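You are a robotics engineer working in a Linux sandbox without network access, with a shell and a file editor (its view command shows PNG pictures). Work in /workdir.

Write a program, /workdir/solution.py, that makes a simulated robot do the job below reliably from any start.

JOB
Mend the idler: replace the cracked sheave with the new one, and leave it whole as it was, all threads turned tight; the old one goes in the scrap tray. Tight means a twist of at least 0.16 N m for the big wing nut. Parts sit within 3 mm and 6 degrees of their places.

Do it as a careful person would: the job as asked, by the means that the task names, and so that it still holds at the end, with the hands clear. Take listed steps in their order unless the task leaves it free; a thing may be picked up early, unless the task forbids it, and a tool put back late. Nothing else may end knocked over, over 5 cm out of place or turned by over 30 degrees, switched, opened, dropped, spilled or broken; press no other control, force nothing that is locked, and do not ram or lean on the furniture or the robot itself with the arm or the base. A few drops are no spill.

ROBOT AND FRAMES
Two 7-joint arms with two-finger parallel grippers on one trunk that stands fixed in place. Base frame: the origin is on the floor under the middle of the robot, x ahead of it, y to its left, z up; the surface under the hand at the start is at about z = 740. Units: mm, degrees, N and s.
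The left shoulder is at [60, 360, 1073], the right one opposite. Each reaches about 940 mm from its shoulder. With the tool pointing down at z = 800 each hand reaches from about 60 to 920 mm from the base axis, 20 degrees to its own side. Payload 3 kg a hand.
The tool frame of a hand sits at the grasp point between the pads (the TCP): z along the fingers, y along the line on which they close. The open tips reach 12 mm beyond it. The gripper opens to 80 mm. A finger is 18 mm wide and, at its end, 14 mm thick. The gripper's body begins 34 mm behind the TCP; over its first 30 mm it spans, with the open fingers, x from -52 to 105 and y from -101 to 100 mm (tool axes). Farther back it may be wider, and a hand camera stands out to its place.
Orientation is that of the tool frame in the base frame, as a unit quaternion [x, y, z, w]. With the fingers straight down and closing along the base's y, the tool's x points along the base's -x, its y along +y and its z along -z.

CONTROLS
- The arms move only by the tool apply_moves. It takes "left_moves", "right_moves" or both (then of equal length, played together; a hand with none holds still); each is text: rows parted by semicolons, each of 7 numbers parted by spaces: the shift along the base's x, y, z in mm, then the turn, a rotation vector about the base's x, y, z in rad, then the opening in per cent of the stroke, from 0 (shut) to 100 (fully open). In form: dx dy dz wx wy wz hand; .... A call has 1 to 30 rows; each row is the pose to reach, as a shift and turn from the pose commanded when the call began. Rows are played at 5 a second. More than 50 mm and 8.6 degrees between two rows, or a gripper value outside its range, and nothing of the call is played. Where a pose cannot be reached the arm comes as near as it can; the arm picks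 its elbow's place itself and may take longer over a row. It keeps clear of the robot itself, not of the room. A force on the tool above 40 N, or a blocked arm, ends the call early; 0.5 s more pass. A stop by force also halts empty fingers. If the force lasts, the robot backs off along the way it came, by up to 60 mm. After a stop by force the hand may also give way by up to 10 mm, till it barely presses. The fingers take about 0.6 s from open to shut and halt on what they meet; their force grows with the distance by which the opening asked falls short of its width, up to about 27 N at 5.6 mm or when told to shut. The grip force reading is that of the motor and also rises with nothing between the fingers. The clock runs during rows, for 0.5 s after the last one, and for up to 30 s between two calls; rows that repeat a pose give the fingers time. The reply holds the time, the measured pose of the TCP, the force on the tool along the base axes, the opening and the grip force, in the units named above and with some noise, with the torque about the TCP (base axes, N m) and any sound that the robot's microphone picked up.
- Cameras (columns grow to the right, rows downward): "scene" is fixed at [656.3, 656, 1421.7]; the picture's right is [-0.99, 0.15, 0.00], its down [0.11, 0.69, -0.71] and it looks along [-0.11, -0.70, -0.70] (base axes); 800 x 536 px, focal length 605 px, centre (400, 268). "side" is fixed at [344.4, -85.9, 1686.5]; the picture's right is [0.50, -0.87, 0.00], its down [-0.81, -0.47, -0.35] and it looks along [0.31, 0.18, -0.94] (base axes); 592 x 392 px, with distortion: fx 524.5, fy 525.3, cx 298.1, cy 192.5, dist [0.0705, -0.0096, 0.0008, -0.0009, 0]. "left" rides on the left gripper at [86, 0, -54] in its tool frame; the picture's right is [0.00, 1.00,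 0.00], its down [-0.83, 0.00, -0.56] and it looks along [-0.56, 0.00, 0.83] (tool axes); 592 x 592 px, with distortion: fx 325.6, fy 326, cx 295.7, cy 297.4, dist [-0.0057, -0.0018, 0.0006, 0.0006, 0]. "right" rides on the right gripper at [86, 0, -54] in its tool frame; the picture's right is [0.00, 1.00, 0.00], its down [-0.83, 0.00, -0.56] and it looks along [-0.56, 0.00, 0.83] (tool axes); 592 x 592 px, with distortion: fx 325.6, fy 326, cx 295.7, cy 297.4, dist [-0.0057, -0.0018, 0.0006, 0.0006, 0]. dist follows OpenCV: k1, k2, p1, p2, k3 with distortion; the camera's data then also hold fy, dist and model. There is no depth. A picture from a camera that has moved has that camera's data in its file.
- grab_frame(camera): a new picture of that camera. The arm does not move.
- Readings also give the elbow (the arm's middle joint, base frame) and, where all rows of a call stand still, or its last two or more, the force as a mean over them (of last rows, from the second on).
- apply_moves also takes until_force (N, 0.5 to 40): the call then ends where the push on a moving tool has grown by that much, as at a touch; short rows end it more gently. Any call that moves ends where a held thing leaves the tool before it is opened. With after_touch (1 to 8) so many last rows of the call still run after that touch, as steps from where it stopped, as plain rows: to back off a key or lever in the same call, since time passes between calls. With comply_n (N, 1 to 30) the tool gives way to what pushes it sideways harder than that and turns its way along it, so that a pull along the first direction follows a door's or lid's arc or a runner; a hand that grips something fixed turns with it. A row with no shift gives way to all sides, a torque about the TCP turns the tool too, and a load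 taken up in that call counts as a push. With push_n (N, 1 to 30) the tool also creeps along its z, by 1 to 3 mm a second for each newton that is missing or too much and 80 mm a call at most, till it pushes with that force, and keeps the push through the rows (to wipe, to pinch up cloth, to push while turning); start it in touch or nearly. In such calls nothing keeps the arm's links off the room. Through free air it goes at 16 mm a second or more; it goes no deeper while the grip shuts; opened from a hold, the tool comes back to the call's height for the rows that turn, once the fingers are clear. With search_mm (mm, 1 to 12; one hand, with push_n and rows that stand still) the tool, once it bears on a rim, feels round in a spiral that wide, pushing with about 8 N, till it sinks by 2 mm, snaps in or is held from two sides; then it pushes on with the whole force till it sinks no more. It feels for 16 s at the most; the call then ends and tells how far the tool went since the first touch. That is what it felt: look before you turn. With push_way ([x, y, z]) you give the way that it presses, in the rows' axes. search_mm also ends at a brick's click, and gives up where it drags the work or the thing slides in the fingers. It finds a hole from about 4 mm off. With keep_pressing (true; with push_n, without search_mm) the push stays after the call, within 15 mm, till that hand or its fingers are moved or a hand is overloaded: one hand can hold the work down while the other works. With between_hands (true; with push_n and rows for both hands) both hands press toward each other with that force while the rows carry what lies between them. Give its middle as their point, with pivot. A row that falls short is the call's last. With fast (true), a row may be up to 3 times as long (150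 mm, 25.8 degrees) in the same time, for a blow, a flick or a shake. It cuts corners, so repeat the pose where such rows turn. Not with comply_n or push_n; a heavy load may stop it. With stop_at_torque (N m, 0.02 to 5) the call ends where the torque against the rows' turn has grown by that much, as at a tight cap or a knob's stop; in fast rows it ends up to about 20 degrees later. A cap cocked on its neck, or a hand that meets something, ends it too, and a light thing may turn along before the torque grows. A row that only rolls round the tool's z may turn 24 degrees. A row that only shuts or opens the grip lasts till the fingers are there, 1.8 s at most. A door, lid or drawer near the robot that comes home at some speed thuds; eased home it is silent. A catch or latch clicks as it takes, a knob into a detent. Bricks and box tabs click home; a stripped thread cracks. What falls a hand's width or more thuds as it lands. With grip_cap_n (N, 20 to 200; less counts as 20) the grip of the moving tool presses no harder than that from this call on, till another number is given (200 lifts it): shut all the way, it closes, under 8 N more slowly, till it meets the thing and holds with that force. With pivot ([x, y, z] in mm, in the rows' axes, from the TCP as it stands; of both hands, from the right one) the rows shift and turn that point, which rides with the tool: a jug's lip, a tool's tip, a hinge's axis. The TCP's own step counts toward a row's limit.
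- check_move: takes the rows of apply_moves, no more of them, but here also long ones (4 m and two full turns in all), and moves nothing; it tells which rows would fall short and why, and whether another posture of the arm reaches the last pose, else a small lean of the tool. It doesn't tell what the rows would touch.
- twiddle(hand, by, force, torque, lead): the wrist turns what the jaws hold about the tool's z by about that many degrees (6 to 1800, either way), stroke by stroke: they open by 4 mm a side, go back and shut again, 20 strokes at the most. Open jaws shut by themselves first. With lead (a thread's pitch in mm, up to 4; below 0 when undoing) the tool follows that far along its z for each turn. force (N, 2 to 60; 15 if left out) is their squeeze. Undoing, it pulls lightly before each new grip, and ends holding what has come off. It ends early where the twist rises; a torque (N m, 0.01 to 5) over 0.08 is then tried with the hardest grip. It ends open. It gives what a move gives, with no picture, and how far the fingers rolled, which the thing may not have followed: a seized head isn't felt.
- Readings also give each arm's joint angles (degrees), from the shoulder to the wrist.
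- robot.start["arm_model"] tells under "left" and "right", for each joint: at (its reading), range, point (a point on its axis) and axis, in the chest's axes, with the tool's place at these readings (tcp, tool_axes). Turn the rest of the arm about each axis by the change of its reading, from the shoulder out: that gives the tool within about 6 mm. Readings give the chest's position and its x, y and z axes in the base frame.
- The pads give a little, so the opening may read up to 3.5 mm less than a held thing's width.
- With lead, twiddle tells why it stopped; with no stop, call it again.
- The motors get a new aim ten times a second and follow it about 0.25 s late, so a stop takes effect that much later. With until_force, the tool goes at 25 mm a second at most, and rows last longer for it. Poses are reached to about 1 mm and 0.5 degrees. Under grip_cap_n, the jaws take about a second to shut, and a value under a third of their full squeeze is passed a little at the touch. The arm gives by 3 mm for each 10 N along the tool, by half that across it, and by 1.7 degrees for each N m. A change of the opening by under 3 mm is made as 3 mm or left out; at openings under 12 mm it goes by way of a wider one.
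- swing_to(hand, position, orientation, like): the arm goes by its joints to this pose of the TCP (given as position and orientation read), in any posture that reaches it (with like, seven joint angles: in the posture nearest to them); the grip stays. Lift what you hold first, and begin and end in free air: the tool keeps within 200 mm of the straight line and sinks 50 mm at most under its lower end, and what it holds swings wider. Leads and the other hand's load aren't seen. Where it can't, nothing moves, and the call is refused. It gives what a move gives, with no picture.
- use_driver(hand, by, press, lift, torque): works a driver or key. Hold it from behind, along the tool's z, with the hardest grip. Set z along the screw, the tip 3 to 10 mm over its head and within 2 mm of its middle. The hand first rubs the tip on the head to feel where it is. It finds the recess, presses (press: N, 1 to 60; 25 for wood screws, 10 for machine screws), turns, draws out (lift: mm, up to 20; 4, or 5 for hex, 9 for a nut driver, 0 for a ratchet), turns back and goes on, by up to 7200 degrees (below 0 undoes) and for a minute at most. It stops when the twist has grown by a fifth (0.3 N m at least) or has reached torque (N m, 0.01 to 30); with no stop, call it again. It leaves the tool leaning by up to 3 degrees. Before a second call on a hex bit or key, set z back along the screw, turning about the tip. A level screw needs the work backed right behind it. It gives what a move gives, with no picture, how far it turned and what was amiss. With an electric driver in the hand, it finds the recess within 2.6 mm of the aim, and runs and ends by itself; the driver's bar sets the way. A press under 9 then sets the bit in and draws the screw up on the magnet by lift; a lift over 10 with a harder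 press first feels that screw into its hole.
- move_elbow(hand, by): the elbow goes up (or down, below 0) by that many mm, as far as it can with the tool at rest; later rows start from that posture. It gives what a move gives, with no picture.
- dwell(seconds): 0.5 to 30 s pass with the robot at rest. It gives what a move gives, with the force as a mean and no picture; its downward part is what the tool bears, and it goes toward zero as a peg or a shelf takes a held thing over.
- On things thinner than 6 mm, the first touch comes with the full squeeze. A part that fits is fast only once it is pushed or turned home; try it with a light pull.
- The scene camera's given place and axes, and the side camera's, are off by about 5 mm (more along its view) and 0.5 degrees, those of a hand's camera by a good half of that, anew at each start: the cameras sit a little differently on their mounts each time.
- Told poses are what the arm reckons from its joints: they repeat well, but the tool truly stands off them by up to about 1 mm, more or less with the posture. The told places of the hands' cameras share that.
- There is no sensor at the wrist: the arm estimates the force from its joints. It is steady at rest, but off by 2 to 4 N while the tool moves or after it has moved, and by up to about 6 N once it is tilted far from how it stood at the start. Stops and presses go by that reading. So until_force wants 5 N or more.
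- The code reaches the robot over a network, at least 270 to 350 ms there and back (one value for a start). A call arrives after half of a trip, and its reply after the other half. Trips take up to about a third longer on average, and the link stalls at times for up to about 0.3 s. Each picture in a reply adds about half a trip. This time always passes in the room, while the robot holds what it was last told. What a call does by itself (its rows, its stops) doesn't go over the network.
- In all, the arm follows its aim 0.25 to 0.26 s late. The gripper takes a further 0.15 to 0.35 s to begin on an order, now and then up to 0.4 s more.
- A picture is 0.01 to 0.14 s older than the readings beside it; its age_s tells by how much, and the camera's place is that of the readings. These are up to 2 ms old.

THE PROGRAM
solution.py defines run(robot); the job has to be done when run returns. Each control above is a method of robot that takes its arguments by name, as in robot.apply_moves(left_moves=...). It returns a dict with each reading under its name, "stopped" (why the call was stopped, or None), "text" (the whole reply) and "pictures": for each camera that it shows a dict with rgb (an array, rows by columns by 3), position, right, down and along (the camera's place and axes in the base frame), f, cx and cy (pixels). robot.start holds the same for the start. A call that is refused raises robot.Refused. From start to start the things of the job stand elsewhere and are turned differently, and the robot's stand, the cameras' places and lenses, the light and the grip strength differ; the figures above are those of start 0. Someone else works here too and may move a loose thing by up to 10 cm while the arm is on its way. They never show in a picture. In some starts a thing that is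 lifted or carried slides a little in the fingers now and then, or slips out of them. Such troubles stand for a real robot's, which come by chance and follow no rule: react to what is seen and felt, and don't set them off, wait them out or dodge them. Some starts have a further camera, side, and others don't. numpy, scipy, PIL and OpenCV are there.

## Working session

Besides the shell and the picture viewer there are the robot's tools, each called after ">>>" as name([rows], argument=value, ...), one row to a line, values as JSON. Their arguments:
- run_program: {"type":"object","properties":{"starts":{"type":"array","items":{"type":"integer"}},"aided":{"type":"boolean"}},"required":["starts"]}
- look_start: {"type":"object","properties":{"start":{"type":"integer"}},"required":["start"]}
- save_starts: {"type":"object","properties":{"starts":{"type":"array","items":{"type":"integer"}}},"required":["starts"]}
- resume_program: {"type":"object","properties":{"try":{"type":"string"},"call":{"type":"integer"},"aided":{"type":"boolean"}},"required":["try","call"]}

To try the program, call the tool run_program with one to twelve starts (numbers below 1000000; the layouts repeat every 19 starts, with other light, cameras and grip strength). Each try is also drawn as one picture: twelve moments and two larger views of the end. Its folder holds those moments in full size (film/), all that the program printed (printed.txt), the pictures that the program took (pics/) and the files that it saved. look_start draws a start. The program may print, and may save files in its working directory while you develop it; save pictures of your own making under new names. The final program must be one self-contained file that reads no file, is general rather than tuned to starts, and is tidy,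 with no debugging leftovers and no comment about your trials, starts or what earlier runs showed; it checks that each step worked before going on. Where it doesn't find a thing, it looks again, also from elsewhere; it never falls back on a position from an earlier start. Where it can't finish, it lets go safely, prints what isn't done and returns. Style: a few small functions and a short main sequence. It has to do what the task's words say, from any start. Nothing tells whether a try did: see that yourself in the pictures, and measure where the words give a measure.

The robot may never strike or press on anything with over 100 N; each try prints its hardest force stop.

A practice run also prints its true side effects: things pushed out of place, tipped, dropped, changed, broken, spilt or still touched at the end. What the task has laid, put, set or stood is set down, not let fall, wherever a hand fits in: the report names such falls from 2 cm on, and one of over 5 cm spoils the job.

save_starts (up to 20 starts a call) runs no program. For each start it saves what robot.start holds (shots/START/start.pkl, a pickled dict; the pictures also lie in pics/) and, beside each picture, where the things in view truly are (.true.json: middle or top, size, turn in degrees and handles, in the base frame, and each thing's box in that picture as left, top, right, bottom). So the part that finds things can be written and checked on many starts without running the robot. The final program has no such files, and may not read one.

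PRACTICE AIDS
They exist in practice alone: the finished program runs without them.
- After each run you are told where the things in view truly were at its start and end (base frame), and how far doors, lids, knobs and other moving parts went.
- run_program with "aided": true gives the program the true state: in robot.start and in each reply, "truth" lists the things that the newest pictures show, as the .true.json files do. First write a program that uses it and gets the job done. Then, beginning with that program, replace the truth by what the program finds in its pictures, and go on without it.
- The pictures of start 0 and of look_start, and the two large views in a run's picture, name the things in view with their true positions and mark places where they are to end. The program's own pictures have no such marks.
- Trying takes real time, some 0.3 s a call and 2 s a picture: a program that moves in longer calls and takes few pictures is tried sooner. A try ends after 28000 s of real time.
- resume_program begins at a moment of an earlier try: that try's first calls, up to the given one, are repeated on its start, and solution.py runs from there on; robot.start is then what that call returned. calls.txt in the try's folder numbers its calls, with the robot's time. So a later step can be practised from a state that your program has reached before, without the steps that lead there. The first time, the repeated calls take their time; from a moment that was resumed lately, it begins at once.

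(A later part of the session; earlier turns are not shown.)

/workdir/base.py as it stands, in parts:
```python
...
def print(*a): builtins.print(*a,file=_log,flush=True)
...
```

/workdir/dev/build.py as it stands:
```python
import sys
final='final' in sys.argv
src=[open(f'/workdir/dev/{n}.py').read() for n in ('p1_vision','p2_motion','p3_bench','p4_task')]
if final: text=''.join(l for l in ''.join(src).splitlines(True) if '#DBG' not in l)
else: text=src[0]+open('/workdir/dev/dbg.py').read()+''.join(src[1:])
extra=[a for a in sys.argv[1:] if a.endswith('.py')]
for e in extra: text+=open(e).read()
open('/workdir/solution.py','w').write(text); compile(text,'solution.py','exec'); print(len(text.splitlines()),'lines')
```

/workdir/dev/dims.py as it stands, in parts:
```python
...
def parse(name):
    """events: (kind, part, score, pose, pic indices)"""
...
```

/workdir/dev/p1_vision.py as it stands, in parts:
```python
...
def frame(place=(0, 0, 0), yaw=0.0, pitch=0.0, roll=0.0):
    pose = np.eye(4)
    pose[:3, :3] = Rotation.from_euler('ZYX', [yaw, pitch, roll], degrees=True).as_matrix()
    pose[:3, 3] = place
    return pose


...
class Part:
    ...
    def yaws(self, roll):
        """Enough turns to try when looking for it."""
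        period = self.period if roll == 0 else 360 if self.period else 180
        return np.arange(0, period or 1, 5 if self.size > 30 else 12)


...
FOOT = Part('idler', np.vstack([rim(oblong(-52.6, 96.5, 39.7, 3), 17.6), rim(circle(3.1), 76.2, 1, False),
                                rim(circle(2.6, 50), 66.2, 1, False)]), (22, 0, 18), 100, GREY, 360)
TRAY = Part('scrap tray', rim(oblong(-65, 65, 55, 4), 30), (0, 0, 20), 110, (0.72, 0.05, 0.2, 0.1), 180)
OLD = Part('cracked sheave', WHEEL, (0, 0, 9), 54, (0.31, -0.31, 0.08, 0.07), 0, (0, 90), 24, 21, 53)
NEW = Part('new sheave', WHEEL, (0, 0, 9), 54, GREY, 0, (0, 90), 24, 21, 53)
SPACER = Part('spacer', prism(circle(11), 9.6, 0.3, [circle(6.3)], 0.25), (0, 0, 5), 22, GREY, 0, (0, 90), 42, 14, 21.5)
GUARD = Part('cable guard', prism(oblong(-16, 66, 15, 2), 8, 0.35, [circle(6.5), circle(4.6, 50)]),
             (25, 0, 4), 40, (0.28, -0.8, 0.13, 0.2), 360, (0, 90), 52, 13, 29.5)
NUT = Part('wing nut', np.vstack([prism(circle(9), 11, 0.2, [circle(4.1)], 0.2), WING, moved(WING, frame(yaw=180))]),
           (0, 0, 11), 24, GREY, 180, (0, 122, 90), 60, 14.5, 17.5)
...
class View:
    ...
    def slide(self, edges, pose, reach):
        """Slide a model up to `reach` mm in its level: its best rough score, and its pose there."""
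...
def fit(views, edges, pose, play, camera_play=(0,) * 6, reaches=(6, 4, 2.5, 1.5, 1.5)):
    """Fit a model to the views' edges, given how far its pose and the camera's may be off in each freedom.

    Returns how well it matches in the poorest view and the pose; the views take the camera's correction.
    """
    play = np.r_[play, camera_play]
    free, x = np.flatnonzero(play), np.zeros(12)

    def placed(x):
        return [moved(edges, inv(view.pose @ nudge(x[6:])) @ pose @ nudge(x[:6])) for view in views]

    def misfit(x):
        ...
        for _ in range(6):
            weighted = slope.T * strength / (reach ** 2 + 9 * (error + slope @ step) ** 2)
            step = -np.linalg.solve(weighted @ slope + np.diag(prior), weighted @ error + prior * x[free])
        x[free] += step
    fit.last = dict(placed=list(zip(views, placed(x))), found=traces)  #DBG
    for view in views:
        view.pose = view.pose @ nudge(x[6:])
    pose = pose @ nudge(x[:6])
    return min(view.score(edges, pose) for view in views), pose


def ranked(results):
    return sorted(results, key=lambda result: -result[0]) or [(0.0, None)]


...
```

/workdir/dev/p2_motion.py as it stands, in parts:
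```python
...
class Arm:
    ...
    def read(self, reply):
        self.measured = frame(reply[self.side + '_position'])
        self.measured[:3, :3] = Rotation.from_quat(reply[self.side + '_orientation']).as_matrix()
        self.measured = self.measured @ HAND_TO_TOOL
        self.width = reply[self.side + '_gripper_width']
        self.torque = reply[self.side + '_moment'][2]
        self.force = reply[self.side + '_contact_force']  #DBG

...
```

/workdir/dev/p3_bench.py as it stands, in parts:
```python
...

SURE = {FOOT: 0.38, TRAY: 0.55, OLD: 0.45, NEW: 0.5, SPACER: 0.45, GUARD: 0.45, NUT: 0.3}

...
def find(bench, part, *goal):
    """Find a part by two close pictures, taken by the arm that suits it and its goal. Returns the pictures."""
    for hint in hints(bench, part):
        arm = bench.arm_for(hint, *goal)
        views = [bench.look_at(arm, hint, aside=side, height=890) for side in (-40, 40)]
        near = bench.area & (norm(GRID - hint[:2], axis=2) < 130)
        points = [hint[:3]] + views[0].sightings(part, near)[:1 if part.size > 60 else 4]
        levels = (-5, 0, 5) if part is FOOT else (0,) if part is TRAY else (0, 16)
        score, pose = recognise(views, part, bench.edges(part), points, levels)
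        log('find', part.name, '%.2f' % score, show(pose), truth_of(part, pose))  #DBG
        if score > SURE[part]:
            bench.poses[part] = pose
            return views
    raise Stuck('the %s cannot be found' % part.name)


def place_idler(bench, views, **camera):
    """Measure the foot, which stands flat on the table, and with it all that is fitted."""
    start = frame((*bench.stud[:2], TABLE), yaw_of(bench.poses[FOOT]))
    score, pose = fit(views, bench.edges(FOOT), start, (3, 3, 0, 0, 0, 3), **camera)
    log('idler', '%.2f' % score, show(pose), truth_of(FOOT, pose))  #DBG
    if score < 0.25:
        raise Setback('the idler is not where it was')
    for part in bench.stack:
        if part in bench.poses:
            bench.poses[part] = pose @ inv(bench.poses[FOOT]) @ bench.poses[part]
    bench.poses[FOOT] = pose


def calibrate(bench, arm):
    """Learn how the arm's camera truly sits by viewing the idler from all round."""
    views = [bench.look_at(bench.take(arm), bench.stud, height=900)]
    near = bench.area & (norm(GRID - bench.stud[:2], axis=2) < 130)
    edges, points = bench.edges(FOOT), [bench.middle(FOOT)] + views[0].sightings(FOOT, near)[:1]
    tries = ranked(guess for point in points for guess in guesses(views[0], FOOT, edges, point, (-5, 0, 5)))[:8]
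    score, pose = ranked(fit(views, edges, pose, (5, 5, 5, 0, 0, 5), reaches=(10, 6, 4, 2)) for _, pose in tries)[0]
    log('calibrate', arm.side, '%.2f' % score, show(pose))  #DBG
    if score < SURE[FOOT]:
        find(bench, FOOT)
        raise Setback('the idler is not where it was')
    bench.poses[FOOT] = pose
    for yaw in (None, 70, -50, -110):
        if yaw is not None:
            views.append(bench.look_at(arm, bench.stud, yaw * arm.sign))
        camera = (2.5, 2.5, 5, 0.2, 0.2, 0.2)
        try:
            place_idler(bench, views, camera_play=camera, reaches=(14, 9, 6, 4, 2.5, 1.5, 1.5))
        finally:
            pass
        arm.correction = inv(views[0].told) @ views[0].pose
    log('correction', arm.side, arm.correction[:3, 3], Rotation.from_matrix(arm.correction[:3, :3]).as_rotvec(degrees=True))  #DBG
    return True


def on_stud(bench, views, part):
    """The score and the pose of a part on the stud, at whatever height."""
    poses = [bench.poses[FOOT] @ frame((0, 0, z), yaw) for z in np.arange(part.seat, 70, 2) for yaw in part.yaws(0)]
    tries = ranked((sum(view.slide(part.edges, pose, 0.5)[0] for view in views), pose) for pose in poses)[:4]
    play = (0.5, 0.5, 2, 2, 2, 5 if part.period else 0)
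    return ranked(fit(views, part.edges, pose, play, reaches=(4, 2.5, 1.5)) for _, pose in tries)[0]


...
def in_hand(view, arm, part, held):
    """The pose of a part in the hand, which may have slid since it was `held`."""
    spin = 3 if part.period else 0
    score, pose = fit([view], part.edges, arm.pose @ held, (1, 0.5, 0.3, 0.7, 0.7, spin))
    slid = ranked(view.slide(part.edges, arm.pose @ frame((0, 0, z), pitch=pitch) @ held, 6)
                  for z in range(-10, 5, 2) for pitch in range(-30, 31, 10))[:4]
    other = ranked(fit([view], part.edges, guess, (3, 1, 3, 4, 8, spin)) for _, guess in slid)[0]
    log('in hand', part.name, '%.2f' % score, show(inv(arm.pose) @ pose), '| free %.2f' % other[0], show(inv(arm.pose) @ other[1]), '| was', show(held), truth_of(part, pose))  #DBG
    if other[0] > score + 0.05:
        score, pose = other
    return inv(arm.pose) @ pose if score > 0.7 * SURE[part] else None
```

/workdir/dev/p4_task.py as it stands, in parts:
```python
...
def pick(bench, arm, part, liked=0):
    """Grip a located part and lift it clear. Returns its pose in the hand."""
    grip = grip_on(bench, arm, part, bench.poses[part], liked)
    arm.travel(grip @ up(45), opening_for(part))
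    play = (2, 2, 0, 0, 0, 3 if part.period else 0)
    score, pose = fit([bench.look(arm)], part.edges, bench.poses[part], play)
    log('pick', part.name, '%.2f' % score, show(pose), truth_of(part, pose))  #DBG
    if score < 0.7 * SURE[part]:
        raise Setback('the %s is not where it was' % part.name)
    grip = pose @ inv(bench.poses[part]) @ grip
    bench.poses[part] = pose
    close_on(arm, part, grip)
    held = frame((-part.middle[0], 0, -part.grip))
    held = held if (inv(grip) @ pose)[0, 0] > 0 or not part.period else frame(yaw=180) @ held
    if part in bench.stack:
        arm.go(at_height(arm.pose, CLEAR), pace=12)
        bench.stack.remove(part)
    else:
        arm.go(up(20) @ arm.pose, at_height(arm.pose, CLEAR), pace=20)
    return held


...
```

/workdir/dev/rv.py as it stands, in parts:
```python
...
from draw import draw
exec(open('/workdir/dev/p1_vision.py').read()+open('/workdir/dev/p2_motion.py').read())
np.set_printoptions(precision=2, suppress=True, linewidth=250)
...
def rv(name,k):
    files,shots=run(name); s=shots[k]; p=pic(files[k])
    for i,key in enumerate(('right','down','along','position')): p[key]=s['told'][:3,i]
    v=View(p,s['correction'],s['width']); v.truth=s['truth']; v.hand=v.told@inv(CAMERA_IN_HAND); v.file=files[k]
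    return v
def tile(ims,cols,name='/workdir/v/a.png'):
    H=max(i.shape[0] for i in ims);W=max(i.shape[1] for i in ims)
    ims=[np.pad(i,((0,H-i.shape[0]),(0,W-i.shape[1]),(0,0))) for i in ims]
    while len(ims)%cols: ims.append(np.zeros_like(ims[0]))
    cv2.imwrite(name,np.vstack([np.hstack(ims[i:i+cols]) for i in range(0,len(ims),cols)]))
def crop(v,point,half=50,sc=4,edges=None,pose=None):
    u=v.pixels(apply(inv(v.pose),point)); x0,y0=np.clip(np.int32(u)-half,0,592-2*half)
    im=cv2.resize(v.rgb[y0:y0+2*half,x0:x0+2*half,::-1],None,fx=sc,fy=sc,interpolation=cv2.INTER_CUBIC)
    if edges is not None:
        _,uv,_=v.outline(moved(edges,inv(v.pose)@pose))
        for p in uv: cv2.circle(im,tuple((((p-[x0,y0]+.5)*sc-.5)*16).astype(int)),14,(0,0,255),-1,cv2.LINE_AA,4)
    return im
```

View /workdir/v/a.png

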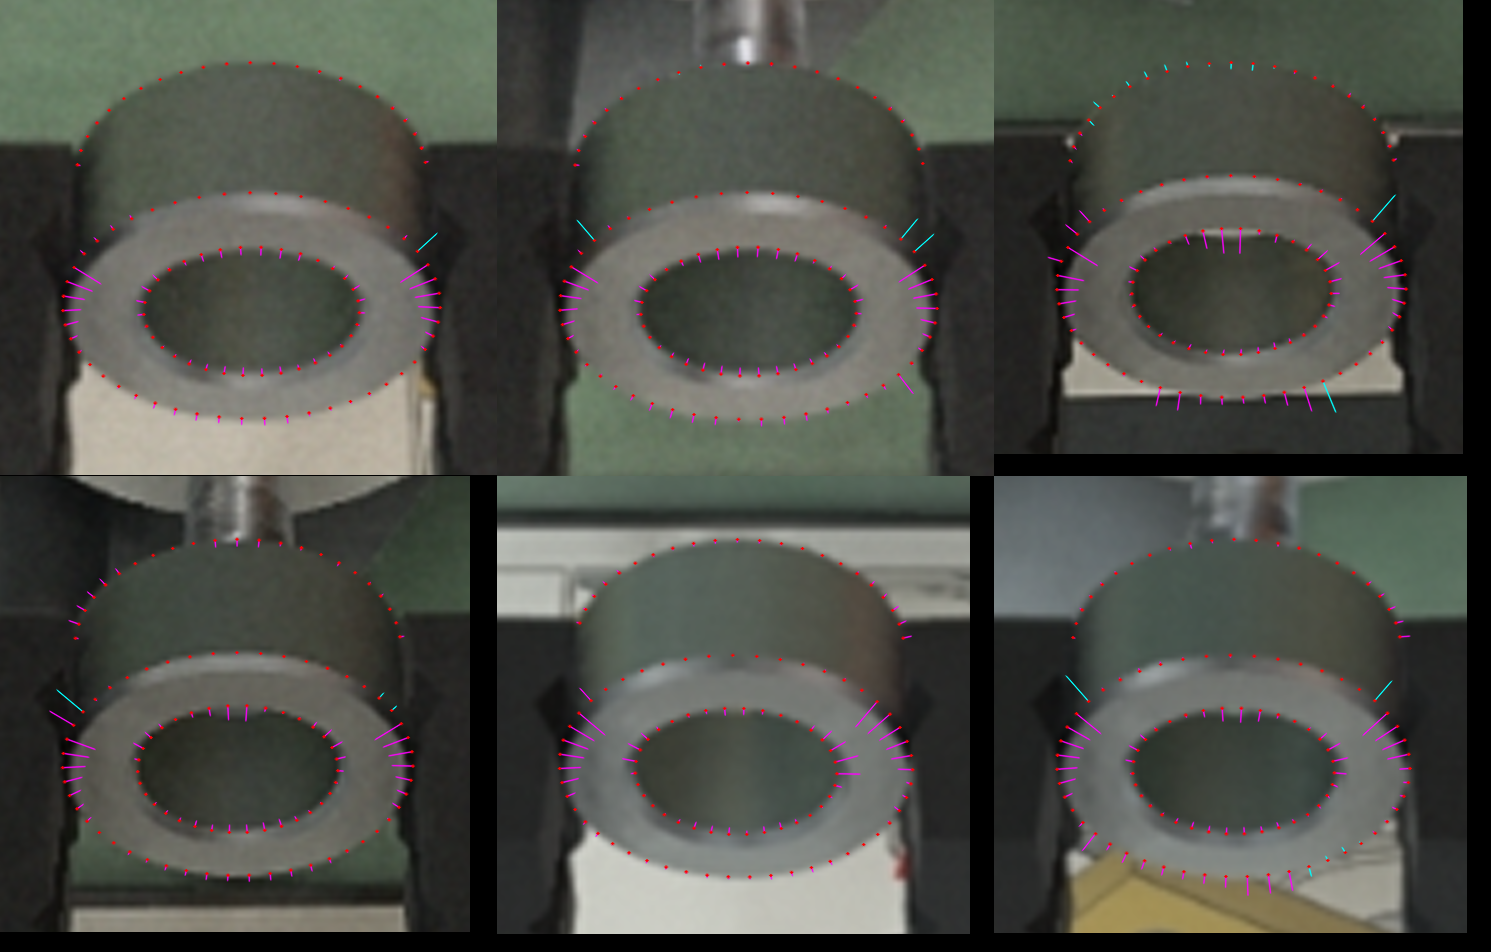

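```bash
cd /workdir && cat > dev/t9.py <<'EOF'
__name__='x'
exec(open('/workdir/dev/dims.py').read())
R=[f'012_start{k}' for k in range(3)]
ims=[]
for r in R:
    for kind,part,score,p,pics,l in parse(r):
        if kind=='idler': F=frame(p[:3],p[3])
        if kind=='on stud':
            vs=[rv(r,k) for k in pics[-2:]]
            out=[]
            for pt in (SPACER,NEW,NUT,GUARD):
                s,q=ranked(fit(vs,pt.edges,F@frame((0,0,pt.seat),y),(.5,.5,.5,1,1,0),reaches=(4,2.5,1.5)) for y in (0,))[0]
                out.append('%s %.2f %.2f'%(pt.name,*[v.score(pt.edges,q) for v in vs]))
            print(r,'%-15s'%part,*out,sep=' | ')
            if part in('spacer','new sheave'): ims+=[crop(v,F[:3,3]+[0,0,50],40,3) for v in vs]
tile(ims,6)
EOF
python3 dev/t9.py
```

```text
012_start0 | wing nut        | spacer 0.05 -0.01 | new sheave 0.48 0.46 | wing nut 0.60 0.55 | cable guard 0.69 0.62
012_start0 | cable guard     | spacer 0.07 0.13 | new sheave 0.50 0.48 | wing nut 0.13 0.07 | cable guard 0.82 0.77
012_start0 | spacer          | spacer 0.65 0.62 | new sheave 0.74 0.67 | wing nut 0.08 -0.01 | cable guard 0.14 0.06
012_start0 | cracked sheave  | spacer 0.07 0.07 | new sheave 0.68 0.74 | wing nut 0.00 0.02 | cable guard 0.16 0.06
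012_start0 | new sheave      | spacer 0.08 0.18 | new sheave 0.78 0.75 | wing nut 0.06 -0.00 | cable guard 0.15 0.03
012_start0 | spacer          | spacer 0.52 0.34 | new sheave 0.74 0.74 | wing nut 0.09 0.01 | cable guard 0.14 0.07
012_start1 | wing nut        | spacer 0.01 0.00 | new sheave 0.42 0.51 | wing nut 0.51 0.54 | cable guard 0.65 0.66
012_start1 | cable guard     | spacer 0.05 0.15 | new sheave 0.46 0.50 | wing nut 0.15 0.01 | cable guard 0.82 0.81
012_start1 | spacer          | spacer 0.57 0.62 | new sheave 0.66 0.68 | wing nut 0.02 0.03 | cable guard 0.08 0.05
012_start1 | cracked sheave  | spacer 0.07 0.09 | new sheave 0.68 0.69 | wing nut 0.03 0.02 | cable guard 0.09 0.08
012_start1 | new sheave      | spacer 0.09 0.12 | new sheave 0.78 0.77 | wing nut 0.03 0.01 | cable guard 0.04 0.03
012_start1 | spacer          | spacer 0.42 0.53 | new sheave 0.72 0.71 | wing nut 0.02 0.02 | cable guard 0.08 0.06
012_start2 | wing nut        | spacer 0.06 -0.01 | new sheave 0.38 0.51 | wing nut 0.49 0.45 | cable guard 0.63 0.69
012_start2 | cable guard     | spacer 0.07 0.07 | new sheave 0.40 0.49 | wing nut 0.16 -0.01 | cable guard 0.79 0.84
012_start2 | spacer          | spacer 0.53 0.59 | new sheave 0.63 0.66 | wing nut 0.08 -0.01 | cable guard 0.18 0.03
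012_start2 | cracked sheave  | spacer 0.06 0.03 | new sheave 0.70 0.71 | wing nut 0.06 0.05 | cable guard 0.19 0.05
012_start2 | new sheave      | spacer 0.20 0.09 | new sheave 0.78 0.77 | wing nut 0.08 -0.05 | cable guard 0.15 0.03
012_start2 | spacer          | spacer 0.35 0.55 | new sheave 0.74 0.73 | wing nut 0.05 -0.03 | cable guard 0.19 0.05
```

View /workdir/v/a.png

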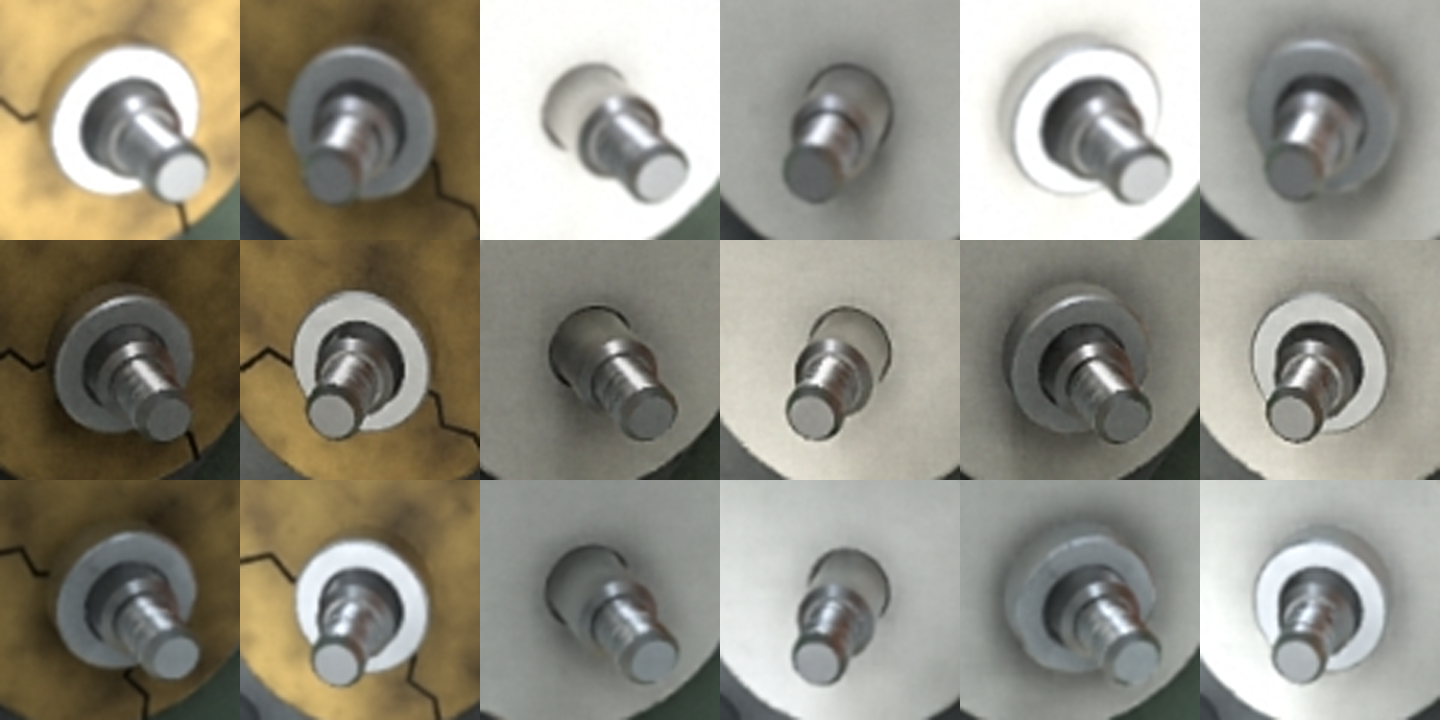

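```bash
cd /workdir && python3 - <<'EOF'
import re
def sub(f,a,b,n=1):
    s=open(f).read(); assert s.count(a)>=1,(f,a); open(f,'w').write(s.replace(a,b) if n==0 else s.replace(a,b,n))
sub('dev/p1_vision.py',"Returns how well it matches in the poorest view and the pose","Returns how well it matches and the pose")
sub('dev/p1_vision.py',"return min(view.score(edges, pose) for view in views), pose","return np.mean([view.score(edges, pose) for view in views]), pose")
sub('dev/p3_bench.py',"SURE = {FOOT: 0.38, TRAY: 0.55, OLD: 0.45, NEW: 0.5, SPACER: 0.45, GUARD: 0.45, NUT: 0.3}",
"SURE = {FOOT: 0.42, TRAY: 0.6, OLD: 0.55, NEW: 0.55, SPACER: 0.55, GUARD: 0.55, NUT: 0.4}  # scores in a search\nAS_EXPECTED = 0.28  # the score that confirms a thing where it should be")
sub('dev/p3_bench.py',"""    poses = [bench.poses[FOOT] @ frame((0, 0, z), yaw) for z in np.arange(part.seat, 70, 2) for yaw in part.yaws(0)]
    tries = ranked((sum(view.slide(part.edges, pose, 0.5)[0] for view in views), pose) for pose in poses)[:4]
    play = (0.5, 0.5, 2, 2, 2, 5 if part.period else 0)
    return ranked(fit(views, part.edges, pose, play, reaches=(4, 2.5, 1.5)) for _, pose in tries)[0]
""","""    play, results = (0.5, 0.5, 1, 2, 2, 5 if part.period else 0), []
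    for z in np.arange(part.seat, 70, 2):
        poses = [bench.poses[FOOT] @ frame((0, 0, z), yaw) for yaw in part.yaws(0)]
        pose = max(poses, key=lambda pose: sum(view.slide(part.edges, pose, 0.5)[0] for view in views))
        score, pose = fit(views, part.edges, pose, play, reaches=(4, 2.5, 1.5))
        results.append((score if z == part.seat or part is NUT else score - 0.2, pose))
    return ranked(results)[0]
""")
sub('dev/p3_bench.py',"        if score > SURE[part]:\n            bench.poses[part] = pose\n            bench.stack","        if score > AS_EXPECTED:\n            bench.poses[part] = pose\n            bench.stack")
sub('dev/p3_bench.py',"if score < 0.25:","if score < AS_EXPECTED:")
sub('dev/p3_bench.py',"""        camera = (2.5, 2.5, 5, 0.2, 0.2, 0.2)
        try:
            place_idler(bench, views, camera_play=camera, reaches=(14, 9, 6, 4, 2.5, 1.5, 1.5))
        finally:
            pass
""","""        place_idler(bench, views, camera_play=(2.5, 2.5, 5, 0.2, 0.2, 0.2), reaches=(14, 9, 6, 4, 2.5, 1.5, 1.5))
""")
sub('dev/p3_bench.py',"if score > 0.7 * SURE[part] else None","if score > AS_EXPECTED else None")
sub('dev/p4_task.py',"if score < 0.7 * SURE[part]:","if score < AS_EXPECTED:")
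EOF
python3 dev/build.py
```

```text
997 lines
```

>>> run_program(starts=[3,4,5,6], aided=true)

```text
start 3: the program ran to its end; ended at 635 s after 297 calls; force stops 0; side effects: none; picture: runs/013_start3/film.png
truly, at the start (base frame, mm): idler foot middle [718.0, -26.0, 778.0], turned -79.0 degrees; sheave middle [662.0, -172.0, 757.0], turned 131.0 degrees; idler spacer middle [714.0, -5.0, 787.0], turned -79.0 degrees; yellow cable guard middle [718.0, -29.0, 796.0], turned -79.0 degrees; big wing nut middle [714.0, -5.0, 811.0], turned -79.0 degrees; cracked sheave middle [714.0, -5.0, 773.0], turned -79.0 degrees; scrap tray top [700.0, 205.0, 744.0], turned -90.0 degrees; scrap tray middle [700.0, 205.0, 755.0], turned -90.0 degrees; sheave board middle [700.0, -215.0, 748.0], turned -62.0 degrees
truly, at the end (base frame, mm): idler foot middle [718.0, -26.0, 778.0], turned -79.0 degrees; sheave middle [714.0, -4.0, 773.0], turned 108.0 degrees; yellow cable guard middle [719.0, -28.0, 796.0], turned -79.0 degrees; big wing nut middle [714.0, -4.0, 811.0], turned 121.0 degrees; cracked sheave middle [699.0, 205.0, 753.0], turned -59.0 degrees; scrap tray top [700.0, 205.0, 744.0], turned -90.0 degrees; sheave board middle [700.0, -215.0, 748.0], turned -62.0 degrees; scrap tray middle [700.0, 205.0, 755.0], turned -90.0 degrees
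The idler is mended.

start 4: the program ran to its end; ended at 541 s after 291 calls; force stops 0; side effects: none; picture: runs/013_start4/film.png
truly, at the start (base frame, mm): idler foot middle [662.0, -127.0, 778.0], turned -100.0 degrees; sheave middle [734.0, -337.0, 758.0], turned 137.0 degrees; idler spacer middle [666.0, -105.0, 787.0], turned -100.0 degrees; yellow cable guard middle [662.0, -130.0, 796.0], turned -100.0 degrees; big wing nut middle [666.0, -105.0, 811.0], turned -100.0 degrees; cracked sheave middle [666.0, -105.0, 773.0], turned -100.0 degrees; scrap tray top [700.0, 155.0, 744.0], turned -90.0 degrees; scrap tray middle [700.0, 155.0, 755.0], turned -90.0 degrees; sheave board middle [679.0, -298.0, 748.0], turned -70.0 degrees
truly, at the end (base frame, mm): idler foot middle [662.0, -127.0, 778.0], turned -100.0 degrees; brass thrust ring middle [666.0, -105.0, 761.0], turned -100.0 degrees; sheave middle [666.0, -105.0, 773.0], turned 165.0 degrees; idler spacer middle [666.0, -105.0, 787.0], turned -99.0 degrees; yellow cable guard middle [662.0, -129.0, 796.0], turned -101.0 degrees; big wing nut middle [585.0, -40.0, 751.0], turned -130.0 degrees; cracked sheave middle [699.0, 155.0, 753.0], turned -124.0 degrees; scrap tray top [700.0, 155.0, 744.0], turned -90.0 degrees; sheave board middle [679.0, -298.0, 748.0], turned -70.0 degrees; duster middle [774.0, 529.0, 760.0], its own corners [[704.0, 443.0, 741.0], [802.0, 486.0, 741.0], [869.0, 648.0, 758.0], [751.0, 462.0, 798.0]], 27% lying open
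fit the wing nut: stopped in row 5 (right hand): the held thing left the tool; the commanded pose is now the measured one; trying again
fit the wing nut: the jaws missed the wing nut; trying again
fit the wing nut: the jaws missed the wing nut; trying again
fit the wing nut: the jaws missed the wing nut; trying again
fit the wing nut: the jaws missed the wing nut; trying again
fit the wing nut: the jaws missed the wing nut; trying again
fit the wing nut: the jaws missed the wing nut; trying again
fit the wing nut: the jaws missed the wing nut; trying again
fit the wing nut: the jaws missed the wing nut; trying again
Stopped, as too many attempts. Not done: fit the wing nut, tighten the wing nut, check the scrap tray.

start 5: the program ran to its end; ended at 625 s after 287 calls; force stops 0; side effects: none; picture: runs/013_start5/film.png
truly, at the start (base frame, mm): idler foot middle [714.0, -15.0, 778.0], turned -116.0 degrees; sheave middle [679.0, -205.0, 759.0], turned 81.0 degrees; idler spacer middle [723.0, 5.0, 787.0], turned -116.0 degrees; yellow cable guard middle [712.0, -18.0, 796.0], turned -116.0 degrees; big wing nut middle [723.0, 5.0, 811.0], turned -116.0 degrees; cracked sheave middle [723.0, 5.0, 773.0], turned -116.0 degrees; scrap tray top [650.0, 255.0, 744.0], turned -90.0 degrees; scrap tray middle [650.0, 255.0, 755.0], turned -90.0 degrees; sheave board middle [709.0, -189.0, 748.0], turned -69.0 degrees; idler leaflet middle [874.0, 29.0, 885.0], turned -91.0 degrees
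truly, at the end (base frame, mm): idler foot middle [713.0, -15.0, 778.0], turned -115.0 degrees; sheave middle [723.0, 5.0, 773.0], turned 81.0 degrees; yellow cable guard middle [712.0, -18.0, 796.0], turned -115.0 degrees; big wing nut middle [722.0, 5.0, 811.0], turned -109.0 degrees; cracked sheave middle [650.0, 255.0, 753.0], turned -116.0 degrees; scrap tray top [650.0, 255.0, 744.0], turned -90.0 degrees; scrap tray middle [650.0, 255.0, 755.0], turned -90.0 degrees; sheave board middle [709.0, -189.0, 748.0], turned -69.0 degrees
fit the cable guard: stopped in row 4 (left hand): the held thing left the tool; the commanded pose is now the measured one; trying again
The idler is mended.

start 6: the program ran to its end; ended at 596 s after 293 calls; force stops 0; side effects: none; picture: runs/013_start6/film.png
truly, at the start (base frame, mm): idler foot middle [681.0, -16.0, 778.0], turned -119.0 degrees; sheave middle [615.0, -168.0, 749.0], turned -35.0 degrees; idler spacer middle [692.0, 3.0, 787.0], turned -119.0 degrees; yellow cable guard middle [680.0, -18.0, 796.0], turned -119.0 degrees; big wing nut middle [692.0, 3.0, 811.0], turned -119.0 degrees; cracked sheave middle [692.0, 3.0, 773.0], turned -119.0 degrees; scrap tray top [650.0, 255.0, 744.0], turned -90.0 degrees; sheave board middle [704.0, -184.0, 748.0], turned -71.0 degrees; idler leaflet middle [862.0, -9.0, 885.0], turned -88.0 degrees; scrap tray middle [650.0, 255.0, 755.0], turned -90.0 degrees
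truly, at the end (base frame, mm): idler foot middle [681.0, -16.0, 778.0], turned -119.0 degrees; sheave middle [691.0, 4.0, 773.0], turned -25.0 degrees; yellow cable guard middle [680.0, -19.0, 796.0], turned -119.0 degrees; big wing nut middle [691.0, 4.0, 811.0], turned -110.0 degrees; cracked sheave middle [650.0, 255.0, 753.0], turned -109.0 degrees; scrap tray top [650.0, 255.0, 744.0], turned -90.0 degrees; scrap tray middle [650.0, 255.0, 755.0], turned -90.0 degrees; duster middle [724.0, 629.0, 760.0], its own corners [[654.0, 543.0, 741.0], [752.0, 586.0, 741.0], [819.0, 748.0, 758.0], [701.0, 562.0, 798.0]], 27% lying open; sheave board middle [704.0, -184.0, 748.0], turned -71.0 degrees
scrap the cracked sheave: stopped in row 7 (left hand): the held thing left the tool; the commanded pose is now the measured one; trying again
The idler is mended.
```

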